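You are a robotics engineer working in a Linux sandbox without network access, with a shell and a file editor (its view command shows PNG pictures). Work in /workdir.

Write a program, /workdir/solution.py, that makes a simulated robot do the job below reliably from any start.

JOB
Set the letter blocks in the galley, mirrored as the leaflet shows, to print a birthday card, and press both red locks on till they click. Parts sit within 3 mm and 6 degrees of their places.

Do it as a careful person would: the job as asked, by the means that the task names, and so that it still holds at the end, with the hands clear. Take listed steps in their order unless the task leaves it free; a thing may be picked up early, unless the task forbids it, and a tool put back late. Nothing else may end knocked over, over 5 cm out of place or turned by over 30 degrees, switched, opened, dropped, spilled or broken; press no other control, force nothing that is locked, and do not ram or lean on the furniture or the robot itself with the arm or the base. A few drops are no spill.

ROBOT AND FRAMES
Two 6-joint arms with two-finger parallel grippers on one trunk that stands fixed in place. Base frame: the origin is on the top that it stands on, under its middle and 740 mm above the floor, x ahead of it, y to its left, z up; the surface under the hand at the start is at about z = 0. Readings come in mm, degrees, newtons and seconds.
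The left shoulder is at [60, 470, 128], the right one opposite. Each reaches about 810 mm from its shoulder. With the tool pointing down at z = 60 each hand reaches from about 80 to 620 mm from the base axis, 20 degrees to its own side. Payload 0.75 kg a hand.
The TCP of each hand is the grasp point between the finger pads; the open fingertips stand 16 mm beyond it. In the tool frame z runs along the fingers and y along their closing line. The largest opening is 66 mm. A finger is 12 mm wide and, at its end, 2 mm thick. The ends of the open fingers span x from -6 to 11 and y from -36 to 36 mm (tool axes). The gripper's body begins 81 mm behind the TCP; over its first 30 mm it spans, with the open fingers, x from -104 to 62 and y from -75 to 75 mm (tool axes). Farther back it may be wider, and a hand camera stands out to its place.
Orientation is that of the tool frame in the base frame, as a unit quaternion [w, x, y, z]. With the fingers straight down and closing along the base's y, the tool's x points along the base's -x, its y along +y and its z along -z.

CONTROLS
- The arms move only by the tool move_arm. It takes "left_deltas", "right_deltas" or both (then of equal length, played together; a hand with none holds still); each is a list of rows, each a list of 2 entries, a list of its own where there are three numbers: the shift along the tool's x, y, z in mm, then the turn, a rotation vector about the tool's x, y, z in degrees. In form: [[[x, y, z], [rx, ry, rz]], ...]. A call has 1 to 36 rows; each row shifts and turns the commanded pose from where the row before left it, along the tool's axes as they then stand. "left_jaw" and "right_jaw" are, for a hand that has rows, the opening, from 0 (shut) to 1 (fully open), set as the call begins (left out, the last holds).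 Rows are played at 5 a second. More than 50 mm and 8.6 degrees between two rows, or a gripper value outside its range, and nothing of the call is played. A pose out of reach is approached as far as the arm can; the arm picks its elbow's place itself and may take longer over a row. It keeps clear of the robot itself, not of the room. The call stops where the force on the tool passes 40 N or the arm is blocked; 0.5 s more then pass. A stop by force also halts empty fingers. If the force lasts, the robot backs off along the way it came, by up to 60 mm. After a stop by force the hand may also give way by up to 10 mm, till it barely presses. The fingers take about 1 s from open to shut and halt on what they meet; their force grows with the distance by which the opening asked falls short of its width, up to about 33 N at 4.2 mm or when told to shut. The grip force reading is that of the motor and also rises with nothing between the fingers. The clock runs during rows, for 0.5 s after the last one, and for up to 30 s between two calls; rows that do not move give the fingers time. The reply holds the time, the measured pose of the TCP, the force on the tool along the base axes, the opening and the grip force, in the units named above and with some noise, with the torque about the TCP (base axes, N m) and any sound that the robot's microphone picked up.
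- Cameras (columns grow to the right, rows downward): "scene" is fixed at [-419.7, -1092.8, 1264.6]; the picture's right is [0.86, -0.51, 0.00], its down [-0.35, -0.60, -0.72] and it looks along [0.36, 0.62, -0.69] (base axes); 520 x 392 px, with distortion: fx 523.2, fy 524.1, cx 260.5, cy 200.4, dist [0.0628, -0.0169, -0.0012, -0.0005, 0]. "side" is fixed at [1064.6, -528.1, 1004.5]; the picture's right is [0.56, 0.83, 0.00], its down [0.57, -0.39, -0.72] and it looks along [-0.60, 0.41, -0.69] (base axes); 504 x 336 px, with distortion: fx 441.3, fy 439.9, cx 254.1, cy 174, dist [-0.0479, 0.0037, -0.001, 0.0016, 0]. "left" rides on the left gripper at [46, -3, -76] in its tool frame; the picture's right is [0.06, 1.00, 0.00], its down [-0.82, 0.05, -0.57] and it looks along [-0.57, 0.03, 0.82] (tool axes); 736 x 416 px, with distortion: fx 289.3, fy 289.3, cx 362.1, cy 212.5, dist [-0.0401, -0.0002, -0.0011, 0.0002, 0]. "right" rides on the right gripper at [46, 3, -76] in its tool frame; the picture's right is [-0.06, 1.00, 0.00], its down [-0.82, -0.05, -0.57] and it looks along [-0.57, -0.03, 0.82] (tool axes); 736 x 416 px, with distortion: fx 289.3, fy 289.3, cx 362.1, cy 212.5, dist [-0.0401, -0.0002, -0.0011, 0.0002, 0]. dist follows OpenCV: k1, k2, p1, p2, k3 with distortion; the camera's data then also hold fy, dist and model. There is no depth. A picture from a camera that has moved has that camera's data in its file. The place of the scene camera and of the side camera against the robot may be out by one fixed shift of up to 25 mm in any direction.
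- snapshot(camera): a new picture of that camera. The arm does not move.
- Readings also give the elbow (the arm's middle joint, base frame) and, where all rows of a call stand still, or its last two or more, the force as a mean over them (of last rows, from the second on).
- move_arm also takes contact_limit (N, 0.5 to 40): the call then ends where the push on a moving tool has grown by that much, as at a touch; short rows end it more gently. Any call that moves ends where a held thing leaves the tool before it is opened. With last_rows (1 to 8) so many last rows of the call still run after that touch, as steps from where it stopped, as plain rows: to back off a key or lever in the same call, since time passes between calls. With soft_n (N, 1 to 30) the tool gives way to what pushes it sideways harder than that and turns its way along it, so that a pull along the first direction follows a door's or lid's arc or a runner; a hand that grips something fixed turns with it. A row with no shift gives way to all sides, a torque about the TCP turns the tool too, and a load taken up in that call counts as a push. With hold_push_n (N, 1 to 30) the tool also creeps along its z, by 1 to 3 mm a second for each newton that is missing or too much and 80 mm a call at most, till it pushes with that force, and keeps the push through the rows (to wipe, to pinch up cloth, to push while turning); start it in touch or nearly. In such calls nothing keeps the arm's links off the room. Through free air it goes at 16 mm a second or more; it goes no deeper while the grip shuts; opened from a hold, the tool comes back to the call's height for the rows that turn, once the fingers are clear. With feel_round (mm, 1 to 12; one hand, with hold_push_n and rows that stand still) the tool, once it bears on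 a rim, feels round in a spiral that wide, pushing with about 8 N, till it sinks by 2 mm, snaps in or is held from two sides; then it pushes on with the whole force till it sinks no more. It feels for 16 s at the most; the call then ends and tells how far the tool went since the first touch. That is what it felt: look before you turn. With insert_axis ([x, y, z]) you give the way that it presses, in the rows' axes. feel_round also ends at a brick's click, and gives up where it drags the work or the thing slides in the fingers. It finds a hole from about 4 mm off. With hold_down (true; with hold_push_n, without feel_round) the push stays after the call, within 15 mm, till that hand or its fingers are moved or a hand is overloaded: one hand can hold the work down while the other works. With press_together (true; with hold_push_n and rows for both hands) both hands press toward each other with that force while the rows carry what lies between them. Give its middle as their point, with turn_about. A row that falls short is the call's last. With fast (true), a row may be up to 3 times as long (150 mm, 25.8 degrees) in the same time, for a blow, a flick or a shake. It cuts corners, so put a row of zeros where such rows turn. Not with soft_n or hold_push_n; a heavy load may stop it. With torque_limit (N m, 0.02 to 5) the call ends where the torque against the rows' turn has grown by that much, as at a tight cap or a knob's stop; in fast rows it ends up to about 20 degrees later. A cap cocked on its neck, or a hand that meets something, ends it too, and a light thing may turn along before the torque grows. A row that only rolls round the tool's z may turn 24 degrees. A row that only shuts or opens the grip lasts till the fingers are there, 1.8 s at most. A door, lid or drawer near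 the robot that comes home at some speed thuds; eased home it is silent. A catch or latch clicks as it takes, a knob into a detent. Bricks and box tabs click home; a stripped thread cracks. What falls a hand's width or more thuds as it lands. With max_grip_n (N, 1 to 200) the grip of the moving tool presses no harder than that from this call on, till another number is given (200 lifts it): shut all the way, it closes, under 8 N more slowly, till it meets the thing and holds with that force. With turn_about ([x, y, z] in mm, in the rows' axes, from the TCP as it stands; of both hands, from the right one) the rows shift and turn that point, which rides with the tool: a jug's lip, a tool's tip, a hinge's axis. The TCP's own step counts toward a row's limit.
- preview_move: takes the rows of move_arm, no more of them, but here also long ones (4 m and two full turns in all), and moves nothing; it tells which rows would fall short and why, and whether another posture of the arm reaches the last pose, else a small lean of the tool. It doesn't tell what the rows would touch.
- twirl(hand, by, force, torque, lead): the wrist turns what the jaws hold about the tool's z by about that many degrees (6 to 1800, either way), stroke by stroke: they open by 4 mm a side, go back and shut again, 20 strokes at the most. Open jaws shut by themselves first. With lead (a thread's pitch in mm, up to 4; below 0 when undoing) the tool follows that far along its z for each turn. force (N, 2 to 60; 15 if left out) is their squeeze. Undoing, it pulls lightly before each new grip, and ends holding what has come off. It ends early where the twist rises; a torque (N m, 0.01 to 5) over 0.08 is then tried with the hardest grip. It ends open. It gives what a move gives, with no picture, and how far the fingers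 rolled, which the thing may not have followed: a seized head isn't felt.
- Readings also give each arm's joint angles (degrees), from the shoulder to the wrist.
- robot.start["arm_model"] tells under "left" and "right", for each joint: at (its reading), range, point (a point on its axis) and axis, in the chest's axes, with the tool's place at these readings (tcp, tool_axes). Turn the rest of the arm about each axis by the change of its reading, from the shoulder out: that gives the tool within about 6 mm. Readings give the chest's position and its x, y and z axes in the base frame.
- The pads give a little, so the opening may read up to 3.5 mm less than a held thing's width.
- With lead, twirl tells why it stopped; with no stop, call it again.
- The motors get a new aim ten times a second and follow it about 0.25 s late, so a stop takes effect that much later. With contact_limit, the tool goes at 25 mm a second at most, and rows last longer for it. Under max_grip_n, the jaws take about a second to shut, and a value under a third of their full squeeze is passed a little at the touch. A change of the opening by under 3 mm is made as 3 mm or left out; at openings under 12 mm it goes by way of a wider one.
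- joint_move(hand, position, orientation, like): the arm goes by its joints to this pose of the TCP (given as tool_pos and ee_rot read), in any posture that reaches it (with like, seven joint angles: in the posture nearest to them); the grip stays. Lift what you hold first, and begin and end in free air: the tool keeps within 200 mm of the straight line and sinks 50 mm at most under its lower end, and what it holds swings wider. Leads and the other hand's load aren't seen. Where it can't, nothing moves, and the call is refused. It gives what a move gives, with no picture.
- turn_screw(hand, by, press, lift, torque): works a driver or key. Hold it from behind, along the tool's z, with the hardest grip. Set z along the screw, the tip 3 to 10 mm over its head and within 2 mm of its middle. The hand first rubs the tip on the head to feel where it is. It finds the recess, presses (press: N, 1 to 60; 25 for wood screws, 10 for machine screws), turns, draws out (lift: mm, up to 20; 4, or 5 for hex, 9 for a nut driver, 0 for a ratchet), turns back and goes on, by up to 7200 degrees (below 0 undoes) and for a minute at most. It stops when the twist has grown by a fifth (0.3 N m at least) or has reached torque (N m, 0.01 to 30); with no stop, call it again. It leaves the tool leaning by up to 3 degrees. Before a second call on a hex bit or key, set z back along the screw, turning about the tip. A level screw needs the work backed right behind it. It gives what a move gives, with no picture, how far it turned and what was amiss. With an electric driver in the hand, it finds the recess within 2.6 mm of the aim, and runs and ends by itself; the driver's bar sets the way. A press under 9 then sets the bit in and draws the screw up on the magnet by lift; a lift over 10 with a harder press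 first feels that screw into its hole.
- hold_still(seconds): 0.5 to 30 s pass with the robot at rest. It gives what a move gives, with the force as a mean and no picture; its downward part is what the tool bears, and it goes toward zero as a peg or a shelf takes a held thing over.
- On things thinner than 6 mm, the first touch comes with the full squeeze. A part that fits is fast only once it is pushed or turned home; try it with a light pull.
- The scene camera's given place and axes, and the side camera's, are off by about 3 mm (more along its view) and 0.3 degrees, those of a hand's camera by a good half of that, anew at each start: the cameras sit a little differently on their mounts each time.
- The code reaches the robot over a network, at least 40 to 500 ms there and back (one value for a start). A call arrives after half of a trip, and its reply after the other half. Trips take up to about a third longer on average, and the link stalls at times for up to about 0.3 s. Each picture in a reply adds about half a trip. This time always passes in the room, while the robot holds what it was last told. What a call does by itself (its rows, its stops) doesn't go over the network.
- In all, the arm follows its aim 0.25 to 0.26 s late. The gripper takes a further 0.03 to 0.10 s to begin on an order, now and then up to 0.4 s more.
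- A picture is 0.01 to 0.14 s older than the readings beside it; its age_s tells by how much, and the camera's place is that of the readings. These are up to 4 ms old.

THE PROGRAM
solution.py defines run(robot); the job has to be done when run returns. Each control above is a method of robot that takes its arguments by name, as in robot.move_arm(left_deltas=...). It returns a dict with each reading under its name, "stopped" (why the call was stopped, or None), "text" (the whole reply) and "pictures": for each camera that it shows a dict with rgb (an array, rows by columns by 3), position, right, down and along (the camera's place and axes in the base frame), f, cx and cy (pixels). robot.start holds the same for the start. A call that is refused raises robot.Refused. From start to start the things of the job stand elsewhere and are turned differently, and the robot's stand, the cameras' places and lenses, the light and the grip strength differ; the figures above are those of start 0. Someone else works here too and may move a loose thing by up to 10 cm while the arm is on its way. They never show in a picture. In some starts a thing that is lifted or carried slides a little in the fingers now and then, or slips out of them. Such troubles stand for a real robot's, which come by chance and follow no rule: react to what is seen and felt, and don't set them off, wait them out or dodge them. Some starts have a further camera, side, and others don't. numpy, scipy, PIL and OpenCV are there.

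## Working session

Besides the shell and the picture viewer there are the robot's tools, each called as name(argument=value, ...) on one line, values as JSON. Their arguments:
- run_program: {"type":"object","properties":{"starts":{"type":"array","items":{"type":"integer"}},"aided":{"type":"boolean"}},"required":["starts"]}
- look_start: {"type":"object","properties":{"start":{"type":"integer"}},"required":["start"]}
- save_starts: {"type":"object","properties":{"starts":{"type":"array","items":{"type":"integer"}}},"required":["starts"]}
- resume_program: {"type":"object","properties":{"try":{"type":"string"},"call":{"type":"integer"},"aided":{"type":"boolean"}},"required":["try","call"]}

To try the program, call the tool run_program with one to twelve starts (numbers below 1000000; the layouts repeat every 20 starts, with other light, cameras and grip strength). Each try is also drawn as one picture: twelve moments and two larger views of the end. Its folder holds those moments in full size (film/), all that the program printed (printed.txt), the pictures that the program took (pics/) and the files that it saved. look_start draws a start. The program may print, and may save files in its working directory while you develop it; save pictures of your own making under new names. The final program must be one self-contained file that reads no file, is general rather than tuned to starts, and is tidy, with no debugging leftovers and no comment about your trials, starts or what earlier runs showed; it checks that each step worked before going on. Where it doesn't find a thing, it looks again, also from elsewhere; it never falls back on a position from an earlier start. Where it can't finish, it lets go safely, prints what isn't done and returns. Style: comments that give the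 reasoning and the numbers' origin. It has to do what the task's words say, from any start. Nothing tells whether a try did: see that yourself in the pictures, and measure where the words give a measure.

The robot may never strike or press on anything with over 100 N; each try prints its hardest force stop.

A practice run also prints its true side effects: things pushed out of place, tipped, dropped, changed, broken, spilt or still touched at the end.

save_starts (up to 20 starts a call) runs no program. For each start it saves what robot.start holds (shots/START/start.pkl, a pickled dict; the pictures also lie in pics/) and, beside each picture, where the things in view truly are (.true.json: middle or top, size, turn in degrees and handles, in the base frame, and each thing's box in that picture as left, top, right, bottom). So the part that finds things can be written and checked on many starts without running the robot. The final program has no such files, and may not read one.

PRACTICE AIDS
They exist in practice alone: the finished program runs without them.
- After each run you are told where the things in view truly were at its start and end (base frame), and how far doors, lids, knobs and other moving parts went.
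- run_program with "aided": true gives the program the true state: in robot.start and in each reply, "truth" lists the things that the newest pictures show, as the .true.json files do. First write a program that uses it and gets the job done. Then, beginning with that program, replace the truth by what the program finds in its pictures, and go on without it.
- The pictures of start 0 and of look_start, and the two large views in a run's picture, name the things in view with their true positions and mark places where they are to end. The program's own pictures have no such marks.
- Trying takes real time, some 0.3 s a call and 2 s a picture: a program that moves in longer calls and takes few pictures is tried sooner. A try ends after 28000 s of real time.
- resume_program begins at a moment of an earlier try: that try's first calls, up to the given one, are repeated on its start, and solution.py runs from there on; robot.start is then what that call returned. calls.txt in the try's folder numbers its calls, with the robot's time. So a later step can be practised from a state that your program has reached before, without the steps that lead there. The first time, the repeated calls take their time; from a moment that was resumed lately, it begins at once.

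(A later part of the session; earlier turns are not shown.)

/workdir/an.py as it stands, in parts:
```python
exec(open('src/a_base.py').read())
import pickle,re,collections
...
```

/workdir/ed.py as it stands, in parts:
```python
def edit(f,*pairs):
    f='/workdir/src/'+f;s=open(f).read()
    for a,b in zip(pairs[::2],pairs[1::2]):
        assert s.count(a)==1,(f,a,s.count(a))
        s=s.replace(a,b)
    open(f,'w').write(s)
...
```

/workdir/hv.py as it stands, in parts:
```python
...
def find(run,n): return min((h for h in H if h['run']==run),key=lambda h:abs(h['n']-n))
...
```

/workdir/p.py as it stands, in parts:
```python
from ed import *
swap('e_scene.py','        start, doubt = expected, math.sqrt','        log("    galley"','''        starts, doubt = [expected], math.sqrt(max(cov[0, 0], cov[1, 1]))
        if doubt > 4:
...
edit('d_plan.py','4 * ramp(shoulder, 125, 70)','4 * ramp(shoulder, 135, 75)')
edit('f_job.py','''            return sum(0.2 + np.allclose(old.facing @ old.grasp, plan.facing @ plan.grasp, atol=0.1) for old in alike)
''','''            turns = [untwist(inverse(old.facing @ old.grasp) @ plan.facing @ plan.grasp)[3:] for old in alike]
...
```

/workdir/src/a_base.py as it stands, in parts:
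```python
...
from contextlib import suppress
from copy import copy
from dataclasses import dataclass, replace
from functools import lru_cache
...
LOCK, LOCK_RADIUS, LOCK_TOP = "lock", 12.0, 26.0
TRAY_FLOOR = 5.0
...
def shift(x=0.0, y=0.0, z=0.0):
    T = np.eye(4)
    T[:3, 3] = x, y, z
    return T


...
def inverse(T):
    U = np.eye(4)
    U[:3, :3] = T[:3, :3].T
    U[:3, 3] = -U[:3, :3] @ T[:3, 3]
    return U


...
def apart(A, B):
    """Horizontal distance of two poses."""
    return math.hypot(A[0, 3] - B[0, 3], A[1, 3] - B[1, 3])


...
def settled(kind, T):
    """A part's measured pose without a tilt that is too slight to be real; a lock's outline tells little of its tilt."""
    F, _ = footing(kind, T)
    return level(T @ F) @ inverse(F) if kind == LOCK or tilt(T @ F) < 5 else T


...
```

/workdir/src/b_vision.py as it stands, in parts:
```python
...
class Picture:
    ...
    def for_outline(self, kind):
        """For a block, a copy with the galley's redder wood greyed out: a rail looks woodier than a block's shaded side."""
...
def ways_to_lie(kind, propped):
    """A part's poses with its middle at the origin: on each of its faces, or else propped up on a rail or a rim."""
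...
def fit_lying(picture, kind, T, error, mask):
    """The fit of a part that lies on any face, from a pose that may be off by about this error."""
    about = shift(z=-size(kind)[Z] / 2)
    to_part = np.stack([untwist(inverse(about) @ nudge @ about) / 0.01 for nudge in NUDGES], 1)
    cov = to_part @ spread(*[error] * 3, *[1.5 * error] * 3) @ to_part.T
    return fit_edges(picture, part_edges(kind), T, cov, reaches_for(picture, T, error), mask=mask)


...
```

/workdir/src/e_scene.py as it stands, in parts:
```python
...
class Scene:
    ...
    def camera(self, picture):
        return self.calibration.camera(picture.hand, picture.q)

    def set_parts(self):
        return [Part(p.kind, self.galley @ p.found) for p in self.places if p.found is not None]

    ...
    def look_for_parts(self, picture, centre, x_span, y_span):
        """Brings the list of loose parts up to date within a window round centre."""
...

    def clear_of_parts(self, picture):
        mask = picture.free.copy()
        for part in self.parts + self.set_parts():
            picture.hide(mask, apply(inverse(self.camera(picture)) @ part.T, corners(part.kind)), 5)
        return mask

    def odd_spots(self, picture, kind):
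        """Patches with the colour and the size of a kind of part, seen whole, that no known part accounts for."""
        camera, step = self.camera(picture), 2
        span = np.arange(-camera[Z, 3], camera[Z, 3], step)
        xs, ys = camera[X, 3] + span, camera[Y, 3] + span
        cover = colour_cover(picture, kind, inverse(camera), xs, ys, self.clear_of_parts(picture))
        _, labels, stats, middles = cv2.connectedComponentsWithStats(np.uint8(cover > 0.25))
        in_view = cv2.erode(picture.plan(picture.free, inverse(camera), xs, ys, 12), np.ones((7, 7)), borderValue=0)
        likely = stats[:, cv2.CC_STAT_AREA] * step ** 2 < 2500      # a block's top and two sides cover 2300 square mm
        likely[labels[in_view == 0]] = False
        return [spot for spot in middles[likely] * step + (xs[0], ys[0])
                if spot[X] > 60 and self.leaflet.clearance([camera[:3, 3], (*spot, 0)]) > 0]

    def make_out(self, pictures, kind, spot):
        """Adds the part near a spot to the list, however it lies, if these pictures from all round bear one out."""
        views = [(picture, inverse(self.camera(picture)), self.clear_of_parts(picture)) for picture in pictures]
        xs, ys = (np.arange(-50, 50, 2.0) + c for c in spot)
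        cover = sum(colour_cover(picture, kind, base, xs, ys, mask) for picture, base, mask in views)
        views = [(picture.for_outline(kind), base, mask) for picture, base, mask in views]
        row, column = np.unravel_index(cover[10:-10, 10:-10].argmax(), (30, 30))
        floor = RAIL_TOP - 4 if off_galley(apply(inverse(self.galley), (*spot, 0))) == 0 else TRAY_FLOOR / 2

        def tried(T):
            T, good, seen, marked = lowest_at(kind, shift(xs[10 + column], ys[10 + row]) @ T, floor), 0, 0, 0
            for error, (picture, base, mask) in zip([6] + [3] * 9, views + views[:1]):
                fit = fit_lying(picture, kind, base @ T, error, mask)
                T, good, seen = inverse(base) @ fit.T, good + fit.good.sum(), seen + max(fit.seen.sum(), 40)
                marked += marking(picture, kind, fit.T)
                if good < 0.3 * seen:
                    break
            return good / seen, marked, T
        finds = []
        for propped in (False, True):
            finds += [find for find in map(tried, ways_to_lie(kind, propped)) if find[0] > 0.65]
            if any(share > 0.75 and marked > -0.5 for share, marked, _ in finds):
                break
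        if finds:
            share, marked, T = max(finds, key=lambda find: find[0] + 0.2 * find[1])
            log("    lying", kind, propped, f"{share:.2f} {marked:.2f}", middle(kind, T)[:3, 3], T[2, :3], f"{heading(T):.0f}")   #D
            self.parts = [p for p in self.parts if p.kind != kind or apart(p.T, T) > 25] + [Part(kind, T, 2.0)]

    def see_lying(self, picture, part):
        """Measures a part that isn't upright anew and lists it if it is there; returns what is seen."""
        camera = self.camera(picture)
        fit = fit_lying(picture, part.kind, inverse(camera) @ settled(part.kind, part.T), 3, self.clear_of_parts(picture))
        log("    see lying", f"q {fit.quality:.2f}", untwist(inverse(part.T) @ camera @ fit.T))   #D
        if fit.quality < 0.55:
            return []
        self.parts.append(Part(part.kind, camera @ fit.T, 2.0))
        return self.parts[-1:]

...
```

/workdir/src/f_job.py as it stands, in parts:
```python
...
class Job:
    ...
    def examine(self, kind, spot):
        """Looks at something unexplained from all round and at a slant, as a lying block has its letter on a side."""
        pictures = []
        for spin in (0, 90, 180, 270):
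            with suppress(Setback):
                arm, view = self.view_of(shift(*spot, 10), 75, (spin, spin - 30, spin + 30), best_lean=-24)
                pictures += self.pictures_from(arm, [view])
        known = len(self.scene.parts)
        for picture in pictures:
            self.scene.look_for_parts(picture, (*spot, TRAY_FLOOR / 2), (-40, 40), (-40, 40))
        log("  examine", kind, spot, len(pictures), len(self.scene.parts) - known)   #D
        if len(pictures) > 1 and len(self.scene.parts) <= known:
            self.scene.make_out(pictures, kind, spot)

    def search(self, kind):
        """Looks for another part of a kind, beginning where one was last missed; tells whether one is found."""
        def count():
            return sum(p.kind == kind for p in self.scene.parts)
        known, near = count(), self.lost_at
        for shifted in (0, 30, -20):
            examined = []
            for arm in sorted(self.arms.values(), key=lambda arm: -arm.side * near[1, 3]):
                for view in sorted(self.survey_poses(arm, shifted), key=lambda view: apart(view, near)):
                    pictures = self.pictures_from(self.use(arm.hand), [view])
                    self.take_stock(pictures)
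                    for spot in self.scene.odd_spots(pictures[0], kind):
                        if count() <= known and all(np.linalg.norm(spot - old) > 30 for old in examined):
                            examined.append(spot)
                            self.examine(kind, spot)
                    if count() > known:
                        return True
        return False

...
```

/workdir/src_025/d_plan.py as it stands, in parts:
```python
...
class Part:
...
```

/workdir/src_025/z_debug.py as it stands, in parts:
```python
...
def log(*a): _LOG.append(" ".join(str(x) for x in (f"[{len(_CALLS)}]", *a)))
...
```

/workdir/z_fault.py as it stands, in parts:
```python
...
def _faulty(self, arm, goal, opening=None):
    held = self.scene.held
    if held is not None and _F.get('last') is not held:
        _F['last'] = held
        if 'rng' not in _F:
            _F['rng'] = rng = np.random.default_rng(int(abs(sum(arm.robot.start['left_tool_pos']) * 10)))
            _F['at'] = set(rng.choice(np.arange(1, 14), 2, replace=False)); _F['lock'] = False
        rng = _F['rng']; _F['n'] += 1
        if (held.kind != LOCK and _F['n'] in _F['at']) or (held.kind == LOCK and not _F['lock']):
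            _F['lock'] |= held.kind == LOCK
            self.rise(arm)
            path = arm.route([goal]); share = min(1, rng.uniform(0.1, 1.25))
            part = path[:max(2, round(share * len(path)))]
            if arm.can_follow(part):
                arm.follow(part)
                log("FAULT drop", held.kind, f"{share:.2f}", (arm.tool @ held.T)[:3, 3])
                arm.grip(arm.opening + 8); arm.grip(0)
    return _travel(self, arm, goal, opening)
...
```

```bash
cd /workdir && cat src/c_robot.py src/d_plan.py; cat build.py
```

```text
# ---------------------------------------------------------------------------------------------- the robot's errors

class Setback(Exception):
    """A step didn't work out; it can be tried again."""


class Impasse(Exception):
    """The job can't be finished."""


class Calibration:
    """A Kalman filter over each arm's errors and the galley's place.

    An arm has six joint offsets, four sags under its own weight and six errors of the camera's mount."""
    ARM_SIGMAS = [1.5, 1.5, 1.5, 3, 3, 3] + [0.5] * 4 + [0.4] * 3 + [0.25] * 3
    UNMODELLED = spread(0.3, 0.3, 0.3, 0.1, 0.1, 0.1)       # of the tool's pose, from one posture to the next
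    FIRST = dict(left=0, right=16)

    def __init__(self):
        self.x = np.zeros(35)
        self.P = spread(*self.ARM_SIGMAS * 2, 0, 0, 0)
        self.mounts = {}

    def errors(self, hand, q, x=None):
        e = (self.x if x is None else x)[self.FIRST[hand]:]
        upper, fore, wrist = levers(q)
        return e[:6] + (0, -e[6] * upper - e[7] * fore, e[8] * fore, 0, e[9] * wrist, 0)

    def tool(self, hand, q, x=None):
        """Where the tool truly is at these motor angles."""
        return forward(hand, q + self.errors(hand, q, x))

    def motors(self, hand, T):
        q = joints(hand, T)
        return q - self.errors(hand, q - self.errors(hand, q))

    def mount(self, hand, x=None):
        """The camera in the tool's frame."""
        first = self.FIRST[hand]
        return twist((self.x if x is None else x)[first + 10:first + 16]) @ self.mounts[hand]

    def camera(self, hand, q, x=None):
        return self.tool(hand, q, x) @ self.mount(hand, x)

    def galley(self, x=None):
        x = self.x if x is None else x
        return shift(x[32], x[33]) @ turn(Z, x[34])

    def shift_fingers(self, hand, offset):
        first = self.FIRST[hand]
        self.x[first + 10:first + 13] = -offset

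    def place_galley(self, T):
        self.x[32:] = T[0, 3], T[1, 3], heading(T)
        self.P[32:] = self.P[:, 32:] = 0
        self.loosen_galley(30, 10)

    def loosen_galley(self, distance, angle):
        self.P[32:, 32:] += spread(distance, distance, angle)

    def forget(self, hand):
        """Keeps the estimates but not the confidence in them, for a second pass over the same pictures."""
        own = slice(self.FIRST[hand], self.FIRST[hand] + 16)
        self.P[own] = self.P[:, own] = 0
        self.P[own, own] = spread(*self.ARM_SIGMAS)

    def expect(self, hand, q):
        """The galley in the camera's frame, its derivatives by the state, and its covariance."""
        def seen(x):
            return inverse(self.camera(hand, q, x)) @ self.galley(x)
        T, H, first = seen(self.x), np.zeros((6, 35)), self.FIRST[hand]
        for i in [*range(first, first + 16), 32, 33, 34]:
            H[:, i] = untwist(inverse(T) @ seen(self.x + 0.01 * (np.arange(35) == i))) / 0.01
        by_tool = H[:, first + 10:first + 16]
        return T, H, H @ self.P @ H.T + by_tool @ self.UNMODELLED @ by_tool.T

    def update(self, expected, H, cov, fit):
        """Takes in a fit that had this expectation as its prior."""
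        gain = self.P @ H.T @ np.linalg.inv(cov)
        self.x = self.x + gain @ untwist(inverse(expected) @ fit.T)
        self.P = self.P - gain @ (cov - fit.cov) @ gain.T


# ---------------------------------------------------------------------------------------------- moving an arm

class Arm:
    """Moves one arm to true poses.

    A joint stays short of its aim by its sag and, against its way, by its friction: both are added to the aim."""
    FRICTION = np.array([0.27, 0.55, 0.48, 0.15, 0.11, 0.32])       # aim less reading, half the gap between the two ways
    STILL = [[0.0, 0.0, 0.0], [0.0, 0.0, 0.0]]

    def __init__(self, robot, hand, calibration):
        self.robot, self.hand, self.calibration = robot, hand, calibration
        self.side = 1 if hand == "left" else -1
        self.bias = np.zeros(6)
        self.clicks = 0
        self.note(robot.start)
        self.aim, self.aim_known = forward(hand, self.q), False
        # The place that comes with a picture is off by a fixed shift in the base frame, unlike the tool's readings.
        read = Picture(robot.start["pictures"][hand]).read
        self.correction = shift(*(apply(self.aim, CAMERAS[hand]) - read[:3, 3]))
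        calibration.mounts[hand] = inverse(self.aim) @ self.correction @ read

    def note(self, reply):
        w, *xyz = reply[self.hand + "_ee_rot"]
        self.q = joints(self.hand, pose(Rotation.from_quat([*xyz, w]), reply[self.hand + "_tool_pos"]))
        self.opening = reply[self.hand + "_gripper_width"]
        self.force = np.array(reply[self.hand + "_wrist_force"])
        self.listen(reply)

    def listen(self, reply):
        """Counts the clicks; a pop is a lock coming off again."""
        for heard in re.findall(r"heard:.*", reply["text"]):
            self.clicks += len(re.findall("snap|click", heard)) - heard.count("pop")

    @property
    def tool(self):
        return self.calibration.tool(self.hand, self.q)

    def snapshot(self):
        reply = self.robot.snapshot(camera=self.hand)
        self.listen(reply)
        picture = Picture(reply["pictures"][self.hand])
        self.q = picture.q = joints(self.hand, self.correction @ picture.read @ inverse(self.calibration.mounts[self.hand]))
        picture.hand = self.hand
        picture.hide_fingers(inverse(self.calibration.mount(self.hand)), self.opening, 3)
        return picture

    def sag(self, q):
        upper, fore, wrist = levers(q)
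        return self.bias + (0, 0.55 * (upper + fore) + 0.4 * wrist, -0.68 * fore - 0.4 * wrist, 0, -0.3 * wrist, 0)

    def aims(self, path):
        """The poses to command so that the motors follow this path of joint angles."""
        steps = np.diff(path, axis=0)
        ways = np.sign(steps) * (np.abs(steps) > 0.03)
        return [forward(self.hand, q + self.sag(q) + way * self.FRICTION) for q, way in zip(path, [ways[0], *ways])]

    def rows(self, poses):
        rows = []
        for a, b in zip([self.aim] + poses, poses):
            step = untwist(inverse(a) @ b)
            n = math.ceil(max(np.linalg.norm(step[:3]) / 48, np.linalg.norm(step[3:]) / 8.4, 1e-9))     # a row's limits
            parts = [a @ twist(step * k / n) for k in range(n + 1)]
            rows += [untwist(inverse(c) @ d).reshape(2, 3).tolist() for c, d in zip(parts, parts[1:])]
        return rows

    def play(self, poses, opening=None, rest=0, **options):
        """Commands these poses in turn; tells whether the robot went through with it."""
        rows = self.rows(poses) + [self.STILL] * rest
        if opening is not None:
            options[self.hand + "_jaw"] = min(1.0, opening / FULL_OPENING)
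        self.aim = poses[-1] if poses else self.aim
        for first in range(0, len(rows), 36):
            reply = self.robot.move_arm(**{self.hand + "_deltas": rows[first:first + 36]}, **options)
            self.note(reply)
            if reply["stopped"] or "out of reach" in reply["text"]:
                log("STOPPED", reply["stopped"], [l for l in reply["text"].split("\n") if "reach" in l])   #D
                self.aim, self.aim_known = forward(self.hand, self.q), False
                return False
        return True

    def jump(self, T):
        """Commands a pose outright, in free air; after that the aim is known again."""
        q = self.calibration.motors(self.hand, T)
        self.aim, self.aim_known = forward(self.hand, q + self.sag(q)), True
        x, y, z, w = Rotation.from_matrix(self.aim[:3, :3]).as_quat().tolist()
        like = [q[0], 78.8 - q[1], 0.0, q[2] + 11.2, *q[3:]]       # the robot counts two joints from other zeros
        self.note(self.robot.joint_move(hand=self.hand, position=self.aim[:3, 3].tolist(), orientation=[w, x, y, z],
                                        like=[float(a) for a in like]))

    def route(self, poses, step=35):
        path = [self.q]
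        for T in poses:
            path += joint_path(self.hand, path[-1], self.calibration.motors(self.hand, T), step)[1:]
        return path

    def can_follow(self, path):
        poses = self.aims(path)
        poses = poses[::-1][::math.ceil(len(poses) / 36)][::-1]
        rows = [untwist(inverse(a) @ b).reshape(2, 3).tolist() for a, b in zip([self.aim] + poses, poses)]
        return "fall short" not in self.robot.preview_move(**{self.hand + "_deltas": rows})["text"]

    def follow(self, path, opening=None, free=True):
        """Drives the motors along the path. In free air, what they then miss tells how the sag is misjudged."""
        done = self.play(self.aims(path), opening)
        if done and free:
            moved = np.abs(path[-1] - path[-2]) > 0.15
            # Kept small, so that it can't wind up against something in the way.
            self.bias = np.clip(self.bias + 0.25 * moved * np.clip(path[-1] - self.q, -0.6, 0.6), -0.6, 0.6)
        return done

    def move(self, T, opening=None, step=35, free=True):
        return self.follow(self.route([T], step), opening, free)

    def steer(self, held, goal, free=True, step=5):
        """A short move of a frame that rides with the tool.

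        The big joints stick and then jump by millimetres. So the wrist does what it can, and the shoulder the
        height, as long as that leaves the frame within 1.5 degrees of straight."""
        def miss(q):
            return untwist(inverse(goal) @ self.calibration.tool(self.hand, q) @ held)
        q, level_enough = self.q.copy(), abs(miss(self.q)[2]) < 1.2
        active = [3, 4, 5] if level_enough else [1, 3, 4, 5]
        used = [0, 1, 5] if level_enough else [0, 1, 2, 5]
        for _ in range(2):
            J = np.stack([(miss(q + 0.01 * np.eye(6)[j]) - miss(q)) / 0.01 for j in active], 1)
            q[active] -= np.linalg.lstsq(J[used], miss(q)[used], rcond=1e-4)[0]
        if np.hypot(*miss(q)[3:5]) > 1.5 or np.abs(q - self.q).max() > 6:
            return self.move(goal @ inverse(held), step=step, free=free)
        n = math.ceil(max(np.linalg.norm(miss(self.q)[:3]) / step, 1))
        return self.follow(list(np.linspace(self.q, q, n + 1)), free=free)

    def settle(self, held, goal, across, upright, tries=4):
        """Steers until the frame is within these distances of the goal; returns what it misses by."""
        for k in range(tries + 1):
            miss = untwist(inverse(goal) @ self.tool @ held)
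            log("    settle", k, miss)   #D
            if k == tries or (np.all(np.abs(miss[:2]) < across) and abs(miss[2]) < upright
                              and np.abs(miss[3:]).max() < 1.6):
                return miss
            if not self.steer(held, goal):
                raise Setback("the arm can't get there")

    def lower(self, held, goal):
        """Lowers a frame to the goal, or until it bears on something; returns how far above the goal it stays.

        The force readings are mostly friction. But the arm gives about 0.6 N a millimetre, so a step that is aimed
        from where the arm is can't press harder than 5 N."""
        def height():
            return (inverse(goal) @ self.tool @ held)[2, 3]
        step = 5
        for _ in range(20):
            before = height()
            if before < 1 or step > 8:
                break
            self.steer(held, goal @ shift(z=before - step), free=False, step=3)
            step = 5 if before - height() > 1 else step + 3         # a joint may only have stuck: try once more
        return height()

    def press(self):
        """Presses down, about 3 N harder at each round, until it clicks.

        An arm that is aimed straight down also pushes outwards, which jams a lock on its pin. So the aim stirs in a
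        circle that moves towards the shoulder: by 1.2 mm a round, and as the mean side force tells, at 2.5 N a
        millimetre. It gives up where the tool sinks away, or at the robot's own stop of 40 N."""
        clicks, start, aim = self.clicks, self.tool[Z, 3], self.aim
        inwards, centre, sideways = turn(Z, self.q[0] + 180), 2.5, []
        for depth, angle in itertools.product(range(4, 60, 4), range(0, 360, 60)):
            if angle == 0 and sideways:
                centre += 1.2 + np.clip(np.mean(sideways[-6:]) / 2.5, -2, 2)
            offset = apply(inwards, (centre, 0, -depth) - 2.5 * turn(Z, angle)[:3, X])
            if not self.play([shift(*offset) @ aim]) or self.clicks > clicks or start - self.tool[Z, 3] > 8:
                break
            log("    press", self.force, self.tool[2, 3] - start, centre)   #D
            sideways.append(self.force @ inwards[:3, X])
        self.relax()

    def relax(self):
        """Stops pressing: aims at where the arm is."""
        for _ in range(2):      # it springs back a little as it is unloaded
            easy = forward(self.hand, self.q + self.sag(self.q))
            far = np.linalg.norm((easy - self.aim)[:3, 3]) > 12
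            self.play([easy])
            if not far:
                break

    def grip(self, opening):
        self.play([], opening, rest=1)
        for _ in range(3):      # the fingers may begin late
            if abs(self.opening - opening) < 2:
                break
            before = self.opening
            self.play([], rest=1)
            if abs(self.opening - before) < 0.3:
                break


# ---------------------------------------------------------------------------------------------- choosing grasps

CARRY = 48.0            # a carried part's underside: 17 mm over a lock on a tray, and no far drop if it slips
GRIP_HEIGHT = 11.5      # fingertips over a part's underside: they stay 3.5 mm over the rails
SLANT = 7.0             # of a block going into its channel: one end leads by 4 mm, and it still has 0.8 mm of play
# A lying part is taken with the tool leaning one way and put down with it leaning the other; the last 18 degrees
# it falls by itself. The gripper's body may lean 32 degrees and its camera 40 before they come as low as other parts.
TIPPING, TIPPING_WAYS = 72, [(0, 32), (180, -40)]
# The gripper's outline in the tool frame: body, camera, wrist and open fingers.
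GRIPPER = np.array([(x, s * y, z) for s in (1, -1) for x, y, z in
                    [(-104, 35, -81), (-104, 35, -111), (-25, 75, -81), (25, 75, -81), (62, 35, -68), (62, 35, -111),
                     (40, 40, -200), (-40, 40, -200), (0, 56, -19), (0, 36, 16)]], float)
# A finger's inner and outer corners, y counted from its pad, at four heights over its tip.
FINGER = np.array([(x, y, 16 - h) for h in (0, 6, 12, 18) for x in np.linspace(-1.3 - 0.36 * h, 7.9 + 0.18 * h, 3)
                   for y in (0, 2.2 + 0.26 * h, 4.4 + 0.52 * h)])


@dataclass(eq=False)
class Part:
    kind: str
    T: np.ndarray           # in the base frame
    score: float = 0.0


@dataclass(eq=False)
class Place:
    kind: str
    name: str
    T: np.ndarray           # in the galley's frame
    before: "Place"         # its neighbour on the stop's side, or None
    last: bool = False      # whether the lock comes next
    found: np.ndarray = None        # where its part was last seen, once that is set
    clicked: bool = False

    @property
    def done(self):
        return self.found is not None and (self.kind != LOCK or self.clicked)

    def suits(self, T, for_now=False):
        """Whether a part seen at T sits well: the job allows 3 mm and 6 degrees, and a lock needs its 1.2 mm gap.

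        For now a block may be short of its place, if another comes after it and pushes it up."""
        miss = untwist(inverse(self.T) @ T)
        if self.kind == LOCK:
            return np.hypot(*miss[:2]) < 3 and miss[Z] < 6
        if for_now and not self.last and -6 < miss[X] < 0:
            miss[X] = 0
        return (np.hypot(*miss[:2]) < 2.4 and miss[Z] < 3 and np.linalg.norm(miss[3:]) < 5
                and not (self.last and miss[X] < -1))


@dataclass
class Plan:
    cost: float
    hand: str
    part: Part
    facing: np.ndarray      # which of the part's look-alike poses is meant, in its frame
    grasp: np.ndarray       # the tool in the frame of that pose's footing
    opening: float
    stopover: np.ndarray = None     # where to put the part down, if it can't go straight to its place
    tipped: bool = False            # whether it is turned onto another face there


def list_places():
    """All places in the leaflet's order: the two words, then the locks."""
    blocks, locks = [], []
    for word, y, x, pin in LINES:
        before = None
        for n, letter in enumerate(word):
            before = Place(letter, f"{letter}, letter {n + 1} of {word}", shift(x - WIDTH[letter] / 2, y, FLOOR), before,
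                           n == len(word) - 1)
            blocks.append(before)
            x -= WIDTH[letter] + LETTER_GAP
        locks.append(Place(LOCK, f"the lock of {word}", shift(pin, y, FLOOR), before))
    return blocks + locks


def look_alikes(part):
    if not upright(part.T):
        return [np.eye(4)]
    return [turn(Z, a) for a in (range(0, 360, 30) if part.kind == LOCK else (0, 180) if part.kind in SYMMETRIC else (0,))]


def grasp_pose(part, spin, lean):
    """The tool in the frame of a part's footing. Unspun, it holds a block by its ends, with the fingers over the rails.

    Leaning about the closing line keeps the part upright. The I is narrower than a finger and is held
    off-centre, away from its neighbour. A lying part is held at its middle, or as low as the fingertips can go."""
    tool = turn(Z, spin) @ turn(Y, lean) @ DOWN
    if not upright(part.T):
        return shift(z=max(footing(part.kind, part.T)[1][Z] / 2, 9.5)) @ tool @ shift(*-PAD)
    return shift(-2.0 if part.kind == "I" and spin % 180 == 0 else 0, 0, GRIP_HEIGHT) @ tool @ shift(*-TIP)


def tipped_foot(kind, foot):
    """In a part's frame: the level frame under it once it is tipped from this footing towards the next."""
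    return inverse(lowest_at(kind, turn(Y, -TIPPING) @ inverse(foot), 0))


def slant(hand, place, galley):
    """A part's lean on its way in. A block's low end is towards the shoulder, as a sinking arm strays outwards."""
    towards = np.sign(apply(inverse(galley @ place.T), SHOULDERS[hand])[Y])
    return turn(X, 0 if place.kind == LOCK else -towards * SLANT)


def ramp(value, easy, limit):
    """0 where a value is easy, rising to 1 at its limit, and infinite beyond."""
    t = np.maximum((value - easy) / (limit - easy), 0)
    return np.where(t > 1, np.inf, t * t)


def finger_room(tool, opening, parts):
    """The fingers' least distance from these parts on their way straight down to the tool pose."""
    points = apply(tool, np.vstack([(FINGER + (0, opening / 2, 0)) * (1, side, 1) for side in (1, -1)]))
    room = 50.0
    for part in parts:
        if apart(part.T, tool) < 90:
            box = apply(part.T, corners(part.kind))
            low = points[points[:, 2] < box[:, 2].max() + 1]
            hull = cv2.convexHull(np.float32(box[:, :2]))
            room = min([room] + [-cv2.pointPolygonTest(hull, (float(x), float(y)), True) for x, y, _ in low])
    return room


class Planner:
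    SPINS, LEANS = (0, 180, 90, 270), (0, 8, -8, 16, -16, 24, -24, 32, -32)
    STOPOVER_COST = 2.0

    def __init__(self, scene):
        self.scene, self.calibration = scene, scene.calibration

    def clearances(self, tools):
        """The gripper's distance from the leaflet, from the mast at the origin and from the nearer shoulder's axis."""
        points = np.einsum("...ij,nj->...ni", tools[..., :3, :3], GRIPPER) + tools[..., None, :3, 3]
        x, y = points[..., X], points[..., Y]
        return (self.scene.leaflet.clearance(points), np.hypot(x, y).min(-1),
                np.hypot(x - SHOULDERS["left"][0], abs(y) - SHOULDERS["left"][1]).min(-1))

    def keeps_clear(self, tools):
        """Whether a path stays 15 mm off the leaflet, or at least as far off as its ends are."""
        leaflet = self.clearances(tools)[0]
        return leaflet.min() >= min(15, leaflet[0] - 1, leaflet[-1] - 1)

    def strain(self, hand, tools):
        """How awkward tool poses are for an arm; infinite where it can't take them."""
        first = Calibration.FIRST[hand]
        true = joints(hand, tools)
        q = true - self.calibration.x[first:first + 6]
        leaflet, mast, shoulder = self.clearances(tools)
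        return (2 * ramp(np.minimum(q, true)[..., 2], 55, 22)       # a straight elbow makes the tool wander
                + ramp(q[..., 4], 105, 122) + ramp(q[..., 4], 40, 20) + ramp(abs(q[..., 3]), 50, 80)
                + ramp(abs(q[..., 5]), 150, 168) + ramp(q[..., 2], 140, 160)
                + 2 * ramp(leaflet, 25, 6) + ramp(mast, 70, 45) + 4 * ramp(shoulder, 135, 75))

    def visit(self, hand, poses, grasps):
        """The strain of having a part at each pose, and over it, with each grasp."""
        poses, grasps = np.array(poses)[:, None], np.array(grasps)
        return np.maximum(self.strain(hand, poses @ grasps), self.strain(hand, at_height(poses, CARRY) @ grasps))

    def open_spots(self, others):
        """Poses on the bare table that are clear of the galley and of the other parts as they stand now."""
        to_galley = inverse(self.calibration.galley())
        return [shift(x, y) @ turn(Z, angle) for x, y in self.scene.free_spots
                if off_galley(apply(to_galley, (x, y, 0))) > 30 and all(apart(shift(x, y), p.T) > 60 for p in others)
                for angle in range(0, 360, 30)]

    def plans(self, part, place, others, neighbours):
        """The ways to bring a part nearer to its place, or with no place out of the way; the easiest first."""
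        kind, standing = part.kind, upright(part.T)
        foot, extent = footing(kind, part.T)
        ways = [(spin, lean) for spin in self.SPINS[:2 if kind == LOCK else 4] for lean in self.LEANS]
        ways += [way for way in TIPPING_WAYS if not standing and way not in ways]
        grasps = [grasp_pose(part, spin, lean) for spin, lean in ways]
        leaning = np.array([(lean / 32) ** 2 for _, lean in ways])
        picks = []
        for hand in SHOULDERS:
            strain = self.visit(hand, [part.T @ f @ foot for f in look_alikes(part)], grasps)
            for i, k in zip(*np.nonzero(np.isfinite(strain))):
                facing, width = look_alikes(part)[i], extent[X if ways[k][0] % 180 else Y]
                tool = part.T @ facing @ foot @ grasps[k]
                # 7 mm a side forgives any miss; 4 mm gets between close neighbours.
                crowding, opening = min((cost + 3 * ramp(finger_room(tool, width + 2 * gap, others), 4, -3), width + 2 * gap)
                                        for gap, cost in ((7, 0), (4, 0.3)))
                picks.append((k, Plan(0.6 * strain[i, k] + crowding, hand, part, facing, grasps[k], opening)))
        spots, plans = self.open_spots(others), []
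        ending = {hand: np.zeros(len(ways)) for hand in SHOULDERS}      # the cost of the last leg with each grasp
        if standing and place:
            galley = self.calibration.galley()
            target = galley @ place.T
            snug = [np.inf if spin % 180 else 0.15 * max(0, 2 - finger_room(target @ g, extent[Y] + 4, neighbours))
                    for (spin, _), g in zip(ways, grasps)]
            # A stretched or leaning arm moves too coarsely for the channel, so here awkwardness counts threefold.
            ending = {hand: 3 * (self.visit(hand, [target @ slant(hand, place, galley)], grasps)[0] + leaning) + snug
                      for hand in SHOULDERS}
            plans = [replace(p, cost=p.cost + ending[p.hand][k]) for k, p in picks]
        elif not standing and spots:
            there = {hand: self.visit(hand, spots, [inverse(tipped_foot(kind, foot)) @ foot @ g for g in grasps])
                     + [0 if way in TIPPING_WAYS else np.inf for way in ways] for hand in SHOULDERS}
            ending = {hand: there[hand].min(0) for hand in SHOULDERS}
            plans = [replace(p, cost=p.cost + ending[p.hand][k], stopover=spots[there[p.hand][:, k].argmin()], tipped=True)
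                     for k, p in picks]
        if spots and min([p.cost for p in plans] + [np.inf]) > self.STOPOVER_COST:
            # By way of the bare table, to be taken again the other way round or by the other hand.
            there = {hand: 0.6 * self.visit(hand, spots, grasps) for hand in SHOULDERS}
            onward = np.min([(there[hand] + ending[hand]).min(1) for hand in SHOULDERS], 0)
            for k, p in picks:
                rest = there[p.hand][:, k] + onward
                plans.append(replace(p, cost=p.cost + 0.5 * leaning[k] + rest.min() + self.STOPOVER_COST,
                                     stopover=spots[rest.argmin()]))
        return sorted((p for p in plans if np.isfinite(p.cost)), key=lambda p: p.cost)
import glob,sys
final='final' in sys.argv
s=''.join(open(f).read() for f in sorted(glob.glob('src/*.py')) if not(final and 'z_' in f))
if final:s=''.join(l for l in s.splitlines(True) if not l.rstrip().endswith('#D'))
compile(s,'solution.py','exec');open('solution.py','w').write(s);print(len(s.splitlines()),'lines')
```

```bash
cd /workdir && ls runs | tail -8; grep -n -E "==|SETBACK|examine|lying|part |gripped|DROP|fault" runs/029*201*/log.txt 2>/dev/null | tail -70 | cut -c1-150 || ls runs/029*
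```

```text
029_start200
029_start201
029_start204
029_start206
029_start208
029_start210
029_start213
029_start215
370:[593]   part D [ 1.28 -2.68 -0.17 -0.08 -0.57  0.09] z 2.5 score 1.64
371:[595]   part D [-0.28 -0.05 -0.15 -0.11  0.07 -0.04] z 2.3 score 1.53
374:[598]   gripped 23.9 25.5
378:[612] == D, letter 6 of BIRTHDAY right cost 0.00 lean 0 open 48 D [145.02 -10.46   0.  ]  
379:[616]   part D [-0.22  0.98 -2.2  -0.07 -0.15 -0.47] z -2.2 score 1.66
380:[618]   part D [-0.52 -0.47  0.23 -0.16  0.53 -0.02] z -2.0 score 1.70
383:[621]   gripped 32.9 34.0
407:[645] == A, letter 7 of BIRTHDAY left cost 1.82 lean 16 open 48 A [352.29 305.57   5.59]  
408:[651]   part A [-0.22  0.65  1.29  0.15  0.86  0.14] z 6.9 score 1.61
409:[653]   part A [-0.24  0.15 -0.69 -0.06 -0.25 -0.01] z 6.2 score 1.63
412:[656]   gripped 32.9 34.0
435:[680] == Y, letter 8 of BIRTHDAY right cost 0.07 lean 0 open 48 Y [214.09  28.32  -3.05]  
436:[686]   part Y [0.06 1.44 0.68 0.28 0.24 0.26] z -2.4 score 1.77
437:[688]   part Y [-0.45 -0.29 -0.32 -0.22  0.42 -0.2 ] z -2.7 score 1.80
441:[692]   gripped 32.9 34.0
479:[723] == the lock of HAPPY left cost 2.00 lean 0 open 38 lock [456.81 193.82   1.16] [164.   0.] 
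480:[729]   part lock [ 0.81 -0.24  1.37 -0.13  0.94 -0.  ] z 2.5 score 1.83
481:[731]   part lock [ 0.21  0.2  -0.46  0.2   0.31 -0.  ] z 2.1 score 1.84
484:[734]   gripped 22.8 24.0
488:[742] SETBACK the part has slipped
504:[756] == the lock of HAPPY right cost 0.00 lean 0 open 38 lock [ 313.51 -377.11    2.04]  
505:[760]   part lock [-1.39  1.11  5.6   0.04 -0.48 -0.  ] z 7.6 score 1.83
506:[762]   part lock [-0.37  0.14  0.21  0.   -0.54 -0.  ] z 7.8 score 1.82
509:[765]   gripped 22.5 24.0
571:[837] == the lock of BIRTHDAY right cost 1.66 lean 16 open 38 lock [295.79 112.71   2.32]  
572:[841] SETBACK the part isn't where it was
582:[862]   examine lock [295.  110.8] 4 1
592:[867] == the lock of BIRTHDAY right cost 1.77 lean 16 open 38 lock [294.97 112.57   3.12]  
593:[871] SETBACK the part isn't where it was
603:[892]   examine lock [294.74 111.5 ] 4 1
613:[897] == the lock of BIRTHDAY right cost 1.87 lean 16 open 38 lock [294.97 112.62   3.05]  
614:[901] SETBACK the part isn't where it was
624:[922]   examine lock [295.73 111.73] 4 1
634:[927] == the lock of BIRTHDAY right cost 2.24 lean 24 open 38 lock [295.17 112.79   2.72]  
635:[931] SETBACK the part isn't where it was
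645:[952]   examine lock [295.14 111.56] 4 1
655:[957] == the lock of BIRTHDAY right cost 1.87 lean 24 open 38 lock [294.72 111.93   3.43]  
656:[961] SETBACK the part isn't where it was
666:[982]   examine lock [295.49 112.23] 4 1
676:[987] == the lock of BIRTHDAY right cost 2.00 lean 24 open 38 lock [294.71 112.31   3.34]  
677:[991] SETBACK the part isn't where it was
687:[1012]   examine lock [294.62 112.1 ] 4 0
688:[1012]     lying lock 493 520 3.00 [289.35 102.19  15.89] [-0.01  1.    0.04] 145
689:[1012]     lying lock 495 520 3.00 [289.32 102.22  15.87] [-0.    1.    0.04] 145
690:[1012]     lying lock 499 520 3.00 [289.33 102.2   15.89] [0.   1.   0.04] 146
691:[1012]     lying lock 500 520 3.00 [289.27 102.21  15.91] [0.01 1.   0.04] 146
701:[1017] == the lock of BIRTHDAY left cost 0.00 lean 32 open 38 lock [289.27 102.21  15.91] [164.   0.] tipped
702:[1023]     see lying q 0.43 [ 0.85  5.11  2.4   3.39 -1.45 -0.03]
703:[1023] SETBACK the part isn't where it was
713:[1046]   examine lock [295.47 111.18] 4 1
723:[1051] == the lock of BIRTHDAY right cost 1.73 lean 16 open 38 lock [295.13 112.47   2.94]  
724:[1055] SETBACK the part isn't where it was
734:[1076]   examine lock [295.31 111.48] 4 1
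744:[1081] == the lock of BIRTHDAY right cost 2.83 lean 24 open 38 lock [295.12 112.36   2.75]  
745:[1086] SETBACK the part isn't where it was
755:[1108]   examine lock [295.36 111.54] 4 0
756:[1108]     lying lock 403 520 -2.00 [304.19 124.28  16.03] [ 0.03  1.   -0.04] -33
757:[1108]     lying lock 487 520 3.00 [289.3  102.89  15.18] [-0.01  1.    0.04] 145
758:[1108]     lying lock 492 520 3.00 [289.4  102.92  15.12] [-0.    1.    0.03] 145
759:[1108]     lying lock 495 520 3.00 [289.32 102.9   15.16] [0.   1.   0.04] 145
769:[1113] == the lock of BIRTHDAY left cost 0.00 lean 40 open 38 lock [289.32 102.9   15.16] [164.   0.] tipped
770:[1119]     see lying q 0.99 [-1.18  3.7  -1.55 -2.97 -0.2  -0.01]
771:[1119]   part lock [-1.18  3.7  -1.55 -2.97 -0.2  -0.01] z 18.8 score 2.00
772:[1121]     see lying q 1.00 [ 0.17 -0.06  0.06  1.44 -0.08 -0.01]
773:[1121]   part lock [ 0.17 -0.06  0.06  1.44 -0.08 -0.01] z 18.7 score 2.00
779:[1127]   gripped 22.8 23.99999997598216
790:[1144] == the lock of BIRTHDAY right cost 0.79 lean 16 open 38 lock [179.6   -0.33   0.  ]  
791:[1148]   part lock [ 1.25 -1.8  -0.12  0.29 -0.16 90.12] z -0.1 score 1.72
792:[1150]   part lock [ 0.12 -0.   -1.4   0.1   0.18 90.12] z -1.5 score 1.71
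796:[1154]   gripped 22.5 24.0
```

```bash
cd /workdir && python3 - <<'EOF'
from ed import *
edit('f_job.py','''        known = len(self.scene.parts)
        for picture in pictures:
            self.scene.look_for_parts(picture, (*spot, TRAY_FLOOR / 2), (-40, 40), (-40, 40))
        log("  examine", kind, spot, len(pictures), len(self.scene.parts) - known)   #D
        if len(pictures) > 1 and len(self.scene.parts) <= known:
            self.scene.make_out(pictures, kind, spot)
''','''        known = len(self.scene.parts)
        for picture in pictures:
            self.scene.look_for_parts(picture, (*spot, TRAY_FLOOR / 2), (-40, 40), (-40, 40))
        log("  examine", kind, spot, len(pictures), len(self.scene.parts) - known)   #D
        if len(pictures) > 1 and (kind == LOCK or len(self.scene.parts) <= known):
            self.scene.make_out(pictures, kind, spot)
''','''        def count():
            return sum(p.kind == kind for p in self.scene.parts)
        known, near = count(), self.lost_at
''','''        def new():
            return [p for p in self.scene.parts if p.kind == kind and all(apart(p.T, T) > 16 for T in known)]
        known, near = [p.T for p in self.scene.parts if p.kind == kind], self.lost_at
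''','''                    for spot in self.scene.odd_spots(pictures[0], kind):
                        if count() <= known and all(np.linalg.norm(spot - old) > 30 for old in examined):
                            examined.append(spot)
                            self.examine(kind, spot)
                    if count() > known:
                        return True
''','''                    if kind == LOCK:        # in one view, a lying lock can pass for an upright one
                        for part in new():
                            self.examine(kind, part.T[:2, 3])
                    for spot in self.scene.odd_spots(pictures[0], kind):
                        if not new() and all(np.linalg.norm(spot - old) > 30 for old in examined):
                            examined.append(spot)
                            self.examine(kind, spot)
                    if new():
                        return True
''')
edit('e_scene.py','''        """Adds the part near a spot to the list, however it lies, if these pictures from all round bear one out."""
        views = [(picture, inverse(self.camera(picture)), self.clear_of_parts(picture)) for picture in pictures]
''','''        """Lists the part near a spot, however it lies, if these pictures from all round bear one out."""
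        others = [p for p in self.parts if p.kind != kind or apart(p.T, shift(*spot)) > 22]
        views = [(picture, inverse(self.camera(picture)), self.clear_of(picture, others)) for picture in pictures]
''','''            self.parts = [p for p in self.parts if p.kind != kind or apart(p.T, T) > 25] + [Part(kind, T, 2.0)]
''','''            self.parts = others + [Part(kind, T, 2.0)]
''','''    def clear_of_parts(self, picture):
        mask = picture.free.copy()
        for part in self.parts + self.set_parts():
''','''    def clear_of(self, picture, loose):
        """The picture's mask without these loose parts and the set ones."""
        mask = picture.free.copy()
        for part in loose + self.set_parts():
''','''xs, ys, self.clear_of_parts(picture))''','''xs, ys, self.clear_of(picture, self.parts))''',
'''        fit = fit_lying(picture, part.kind, inverse(camera) @ settled(part.kind, part.T), 3, self.clear_of_parts(picture))
''','''        expected, mask = inverse(camera) @ settled(part.kind, part.T), self.clear_of(picture, self.parts)
        fit = max((fit_lying(picture, part.kind, expected, error, mask) for error in (3, 6)), key=lambda fit: fit.quality)
''')
EOF
grep -n clear_of_parts src/*.py; python3 t_make2.py 213@201 215@336 2>&1 | grep -v leaflet | cut -c1-170
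```

```text
213 201 P 5s old None
215 336 B 6s old None
```

View /workdir/v/p.png

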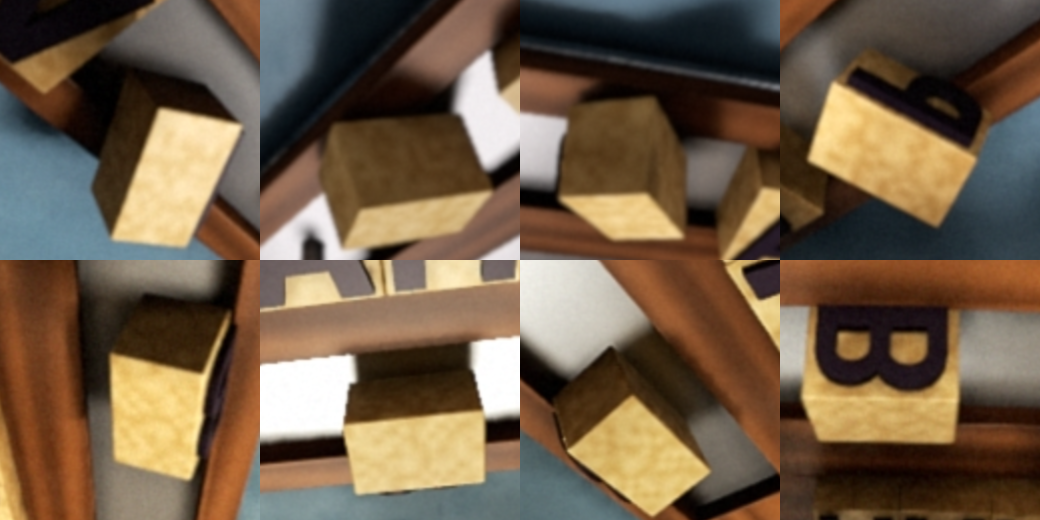

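```bash
cd /workdir && mkdir -p src_029b && cp src/*.py src_029b/ && cp src_025/b_vision.py src/b_vision.py && python3 - <<'EOF'
from ed import *
edit('a_base.py','from copy import copy\n','')
edit('e_scene.py','''        views = [(picture.for_outline(kind), base, mask) for picture, base, mask in views]
''','','''        finds = []
        for propped in (False, True):
            finds += [find for find in map(tried, ways_to_lie(kind, propped)) if find[0] > 0.65]
            if any(share > 0.75 and marked > -0.5 for share, marked, _ in finds):
                break
''','''        finds = [find for find in map(tried, ways_to_lie(kind)) if find[0] > 0.65]
''','kind, propped, f"{share','kind, f"{share')
EOF
python3 t_make2.py 200@296 201@1012 201@862 204@117 206@391 206@954 208@186 210@107 2>&1 | grep -v leaflet | cut -c1-150; python3 build.py final; awk 'length>125' solution.py | wc -l; awk '{print length}' solution.py | sort -n | tail -1; grep -n "log(" solution.py
python3 - <<'EOF'
import ast,re,collections
s=open('/workdir/solution.py').read();t=ast.parse(s)
words=collections.Counter(re.findall(r'[A-Za-z_]\w*',s))
for n in ast.walk(t):
    if isinstance(n,(ast.FunctionDef,ast.ClassDef)) and words[n.name]<2:print('unused def',n.name)
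    if isinstance(n,(ast.Import,ast.ImportFrom)):
        for a in n.names:
            if words[a.asname or a.name]<2:print('unused import',a.name)
    if isinstance(n,ast.FunctionDef):
        st={x.id for x in ast.walk(n) if isinstance(x,ast.Name) and isinstance(x.ctx,ast.Store)}|{a.arg for a in n.args.args}
        ld={x.id for x in ast.walk(n) if isinstance(x,ast.Name) and isinstance(x.ctx,ast.Load)}
        for v in st-ld-{'_','self'}:print('unused local',n.name,v)
for n in t.body:
    if isinstance(n,ast.Assign):
        for x in ast.walk(n.targets[0]):
            if isinstance(x,ast.Name) and words[x.id]<2:print('unused global',x.id)
attrs=collections.Counter(x.attr for x in ast.walk(t) if isinstance(x,ast.Attribute) and isinstance(x.ctx,ast.Load))
for x in ast.walk(t):
    if isinstance(x,ast.Attribute) and isinstance(x.ctx,ast.Store) and not attrs[x.attr]:print('unused attr',x.attr)
EOF
```

```text
          lying B 0.83 2.00 [ 181.92 -129.22   12.85] [-1.   -0.    0.02] -58
200 296 B 2s old (array([ 181.92, -129.22,   12.85]), array([-1.  , -0.  ,  0.02]))
          lying lock 0.96 3.00 [296.58 112.95  16.46] [0.01 1.   0.04] 146
201 1012 lock 1s old (array([296.58, 112.95,  16.46]), array([0.01, 1.  , 0.04]))
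          lying H 0.79 0.47 [267.72  29.53  19.34] [-1.   -0.    0.03] 63
204 117 H 2s old (array([267.72,  29.53,  19.34]), array([-1.  , -0.  ,  0.03]))
          lying P 0.91 1.00 [288.46 -19.93  17.26] [ 0.01 -1.    0.06] -93
206 391 P 2s old (array([288.46, -19.93,  17.26]), array([ 0.01, -1.  ,  0.06]))
          lying lock 0.91 1.00 [ 223.17 -134.09   12.06] [-0.01  1.    0.01] 49
206 954 lock 1s old (array([ 223.17, -134.09,   12.06]), array([-0.01,  1.  ,  0.01]))
          lying A 0.84 1.00 [277.28 198.87  17.27] [ 0.01  1.   -0.01] -14
208 186 A 2s old (array([277.28, 198.87,  17.27]), array([ 0.01,  1.  , -0.01]))
          lying H 0.84 0.98 [ 293.07 -105.     16.44] [ 0.   -1.   -0.01] 14
210 107 H 3s old (array([ 293.07, -105.  ,   16.44]), array([ 0.  , -1.  , -0.01]))
2024 lines
2
128
272:                          0.6 * np.log(r + 20) + 2 * (r - b) / (r + b + 20)])
unused local make_out share
unused global CHANNEL_HALF
```

```bash
cd /workdir && grep -n -v '#D$' src/[a-f]_*.py | awk -F: '{l=$0; sub(/^[^:]*:[^:]*:/,"",l); if (length(l)>120) print $1":"$2": "l}'
```

```text
src/a_base.py:188:     """A part's measured pose without a tilt that is too slight to be real; a lock's outline tells little of its tilt."""
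src/a_base.py:214:     rise = np.arctan2(w[2], np.hypot(w[0], w[1])) + np.arctan2(FOREARM * np.sin(bend), UPPER_ARM + FOREARM * np.cos(bend))
src/b_vision.py:321:     return max((fit_edges(picture, part_edges(kind), guess, spread(4, 4, 6, 8, 8, 6), reaches_for(picture, T, 3.5), mask=mask)
src/b_vision.py:326:     """Blocks and locks that stand upright near z = 0 of the frame T (given in the camera's frame): (kind, fit, score)."""
src/b_vision.py:364:         found.append(max((refine(l, *near[table[:, t].argmax()], a, best[t]) for l, a, t in trials), key=lambda f: f[2]))
src/c_robot.py:91:     FRICTION = np.array([0.27, 0.55, 0.48, 0.15, 0.11, 0.32])       # aim less reading, half the gap between the two ways
src/c_robot.py:126:         self.q = picture.q = joints(self.hand, self.correction @ picture.read @ inverse(self.calibration.mounts[self.hand]))
src/d_plan.py:71:             before = Place(letter, f"{letter}, letter {n + 1} of {word}", shift(x - WIDTH[letter] / 2, y, FLOOR), before,
src/d_plan.py:82:     return [turn(Z, a) for a in (range(0, 360, 30) if part.kind == LOCK else (0, 180) if part.kind in SYMMETRIC else (0,))]
src/d_plan.py:183:                 crowding, opening = min((cost + 3 * ramp(finger_room(tool, width + 2 * gap, others), 4, -3), width + 2 * gap)
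src/d_plan.py:201:             plans = [replace(p, cost=p.cost + ending[p.hand][k], stopover=spots[there[p.hand][:, k].argmin()], tipped=True)
src/e_scene.py:70:             starts.append(expected @ search_galley([picture], [inverse(expected)], (0, 0), min(3 * doubt, 45), angles, 2)[0][1])
src/e_scene.py:74:                    for start in starts for edges in [self.landmarks(picture, start, mask)]), key=lambda fit: fit.good.sum())
src/e_scene.py:181:         fit = max((fit_lying(picture, part.kind, expected, error, mask) for error in (3, 6)), key=lambda fit: fit.quality)
src/e_scene.py:212:             other = max((fitted(2.5, 5, x, z, angle) for x in (-4, 0, 4) for z in (0, 6) for angle in range(-30, 31, 15)),
src/e_scene.py:235:         """Lists spots in the middle with room for a part: where the table has the colour that it has round the galley."""
src/f_job.py:71:         views = [(self.planner.strain(hand, view) + 0.5 * (self.arms[hand] is not self.working) + abs(lean - best_lean) / 20,
src/f_job.py:434:             if not on_pin():        # it has strayed on the way down: rub it over the pin's top, up to where it was aimed
```

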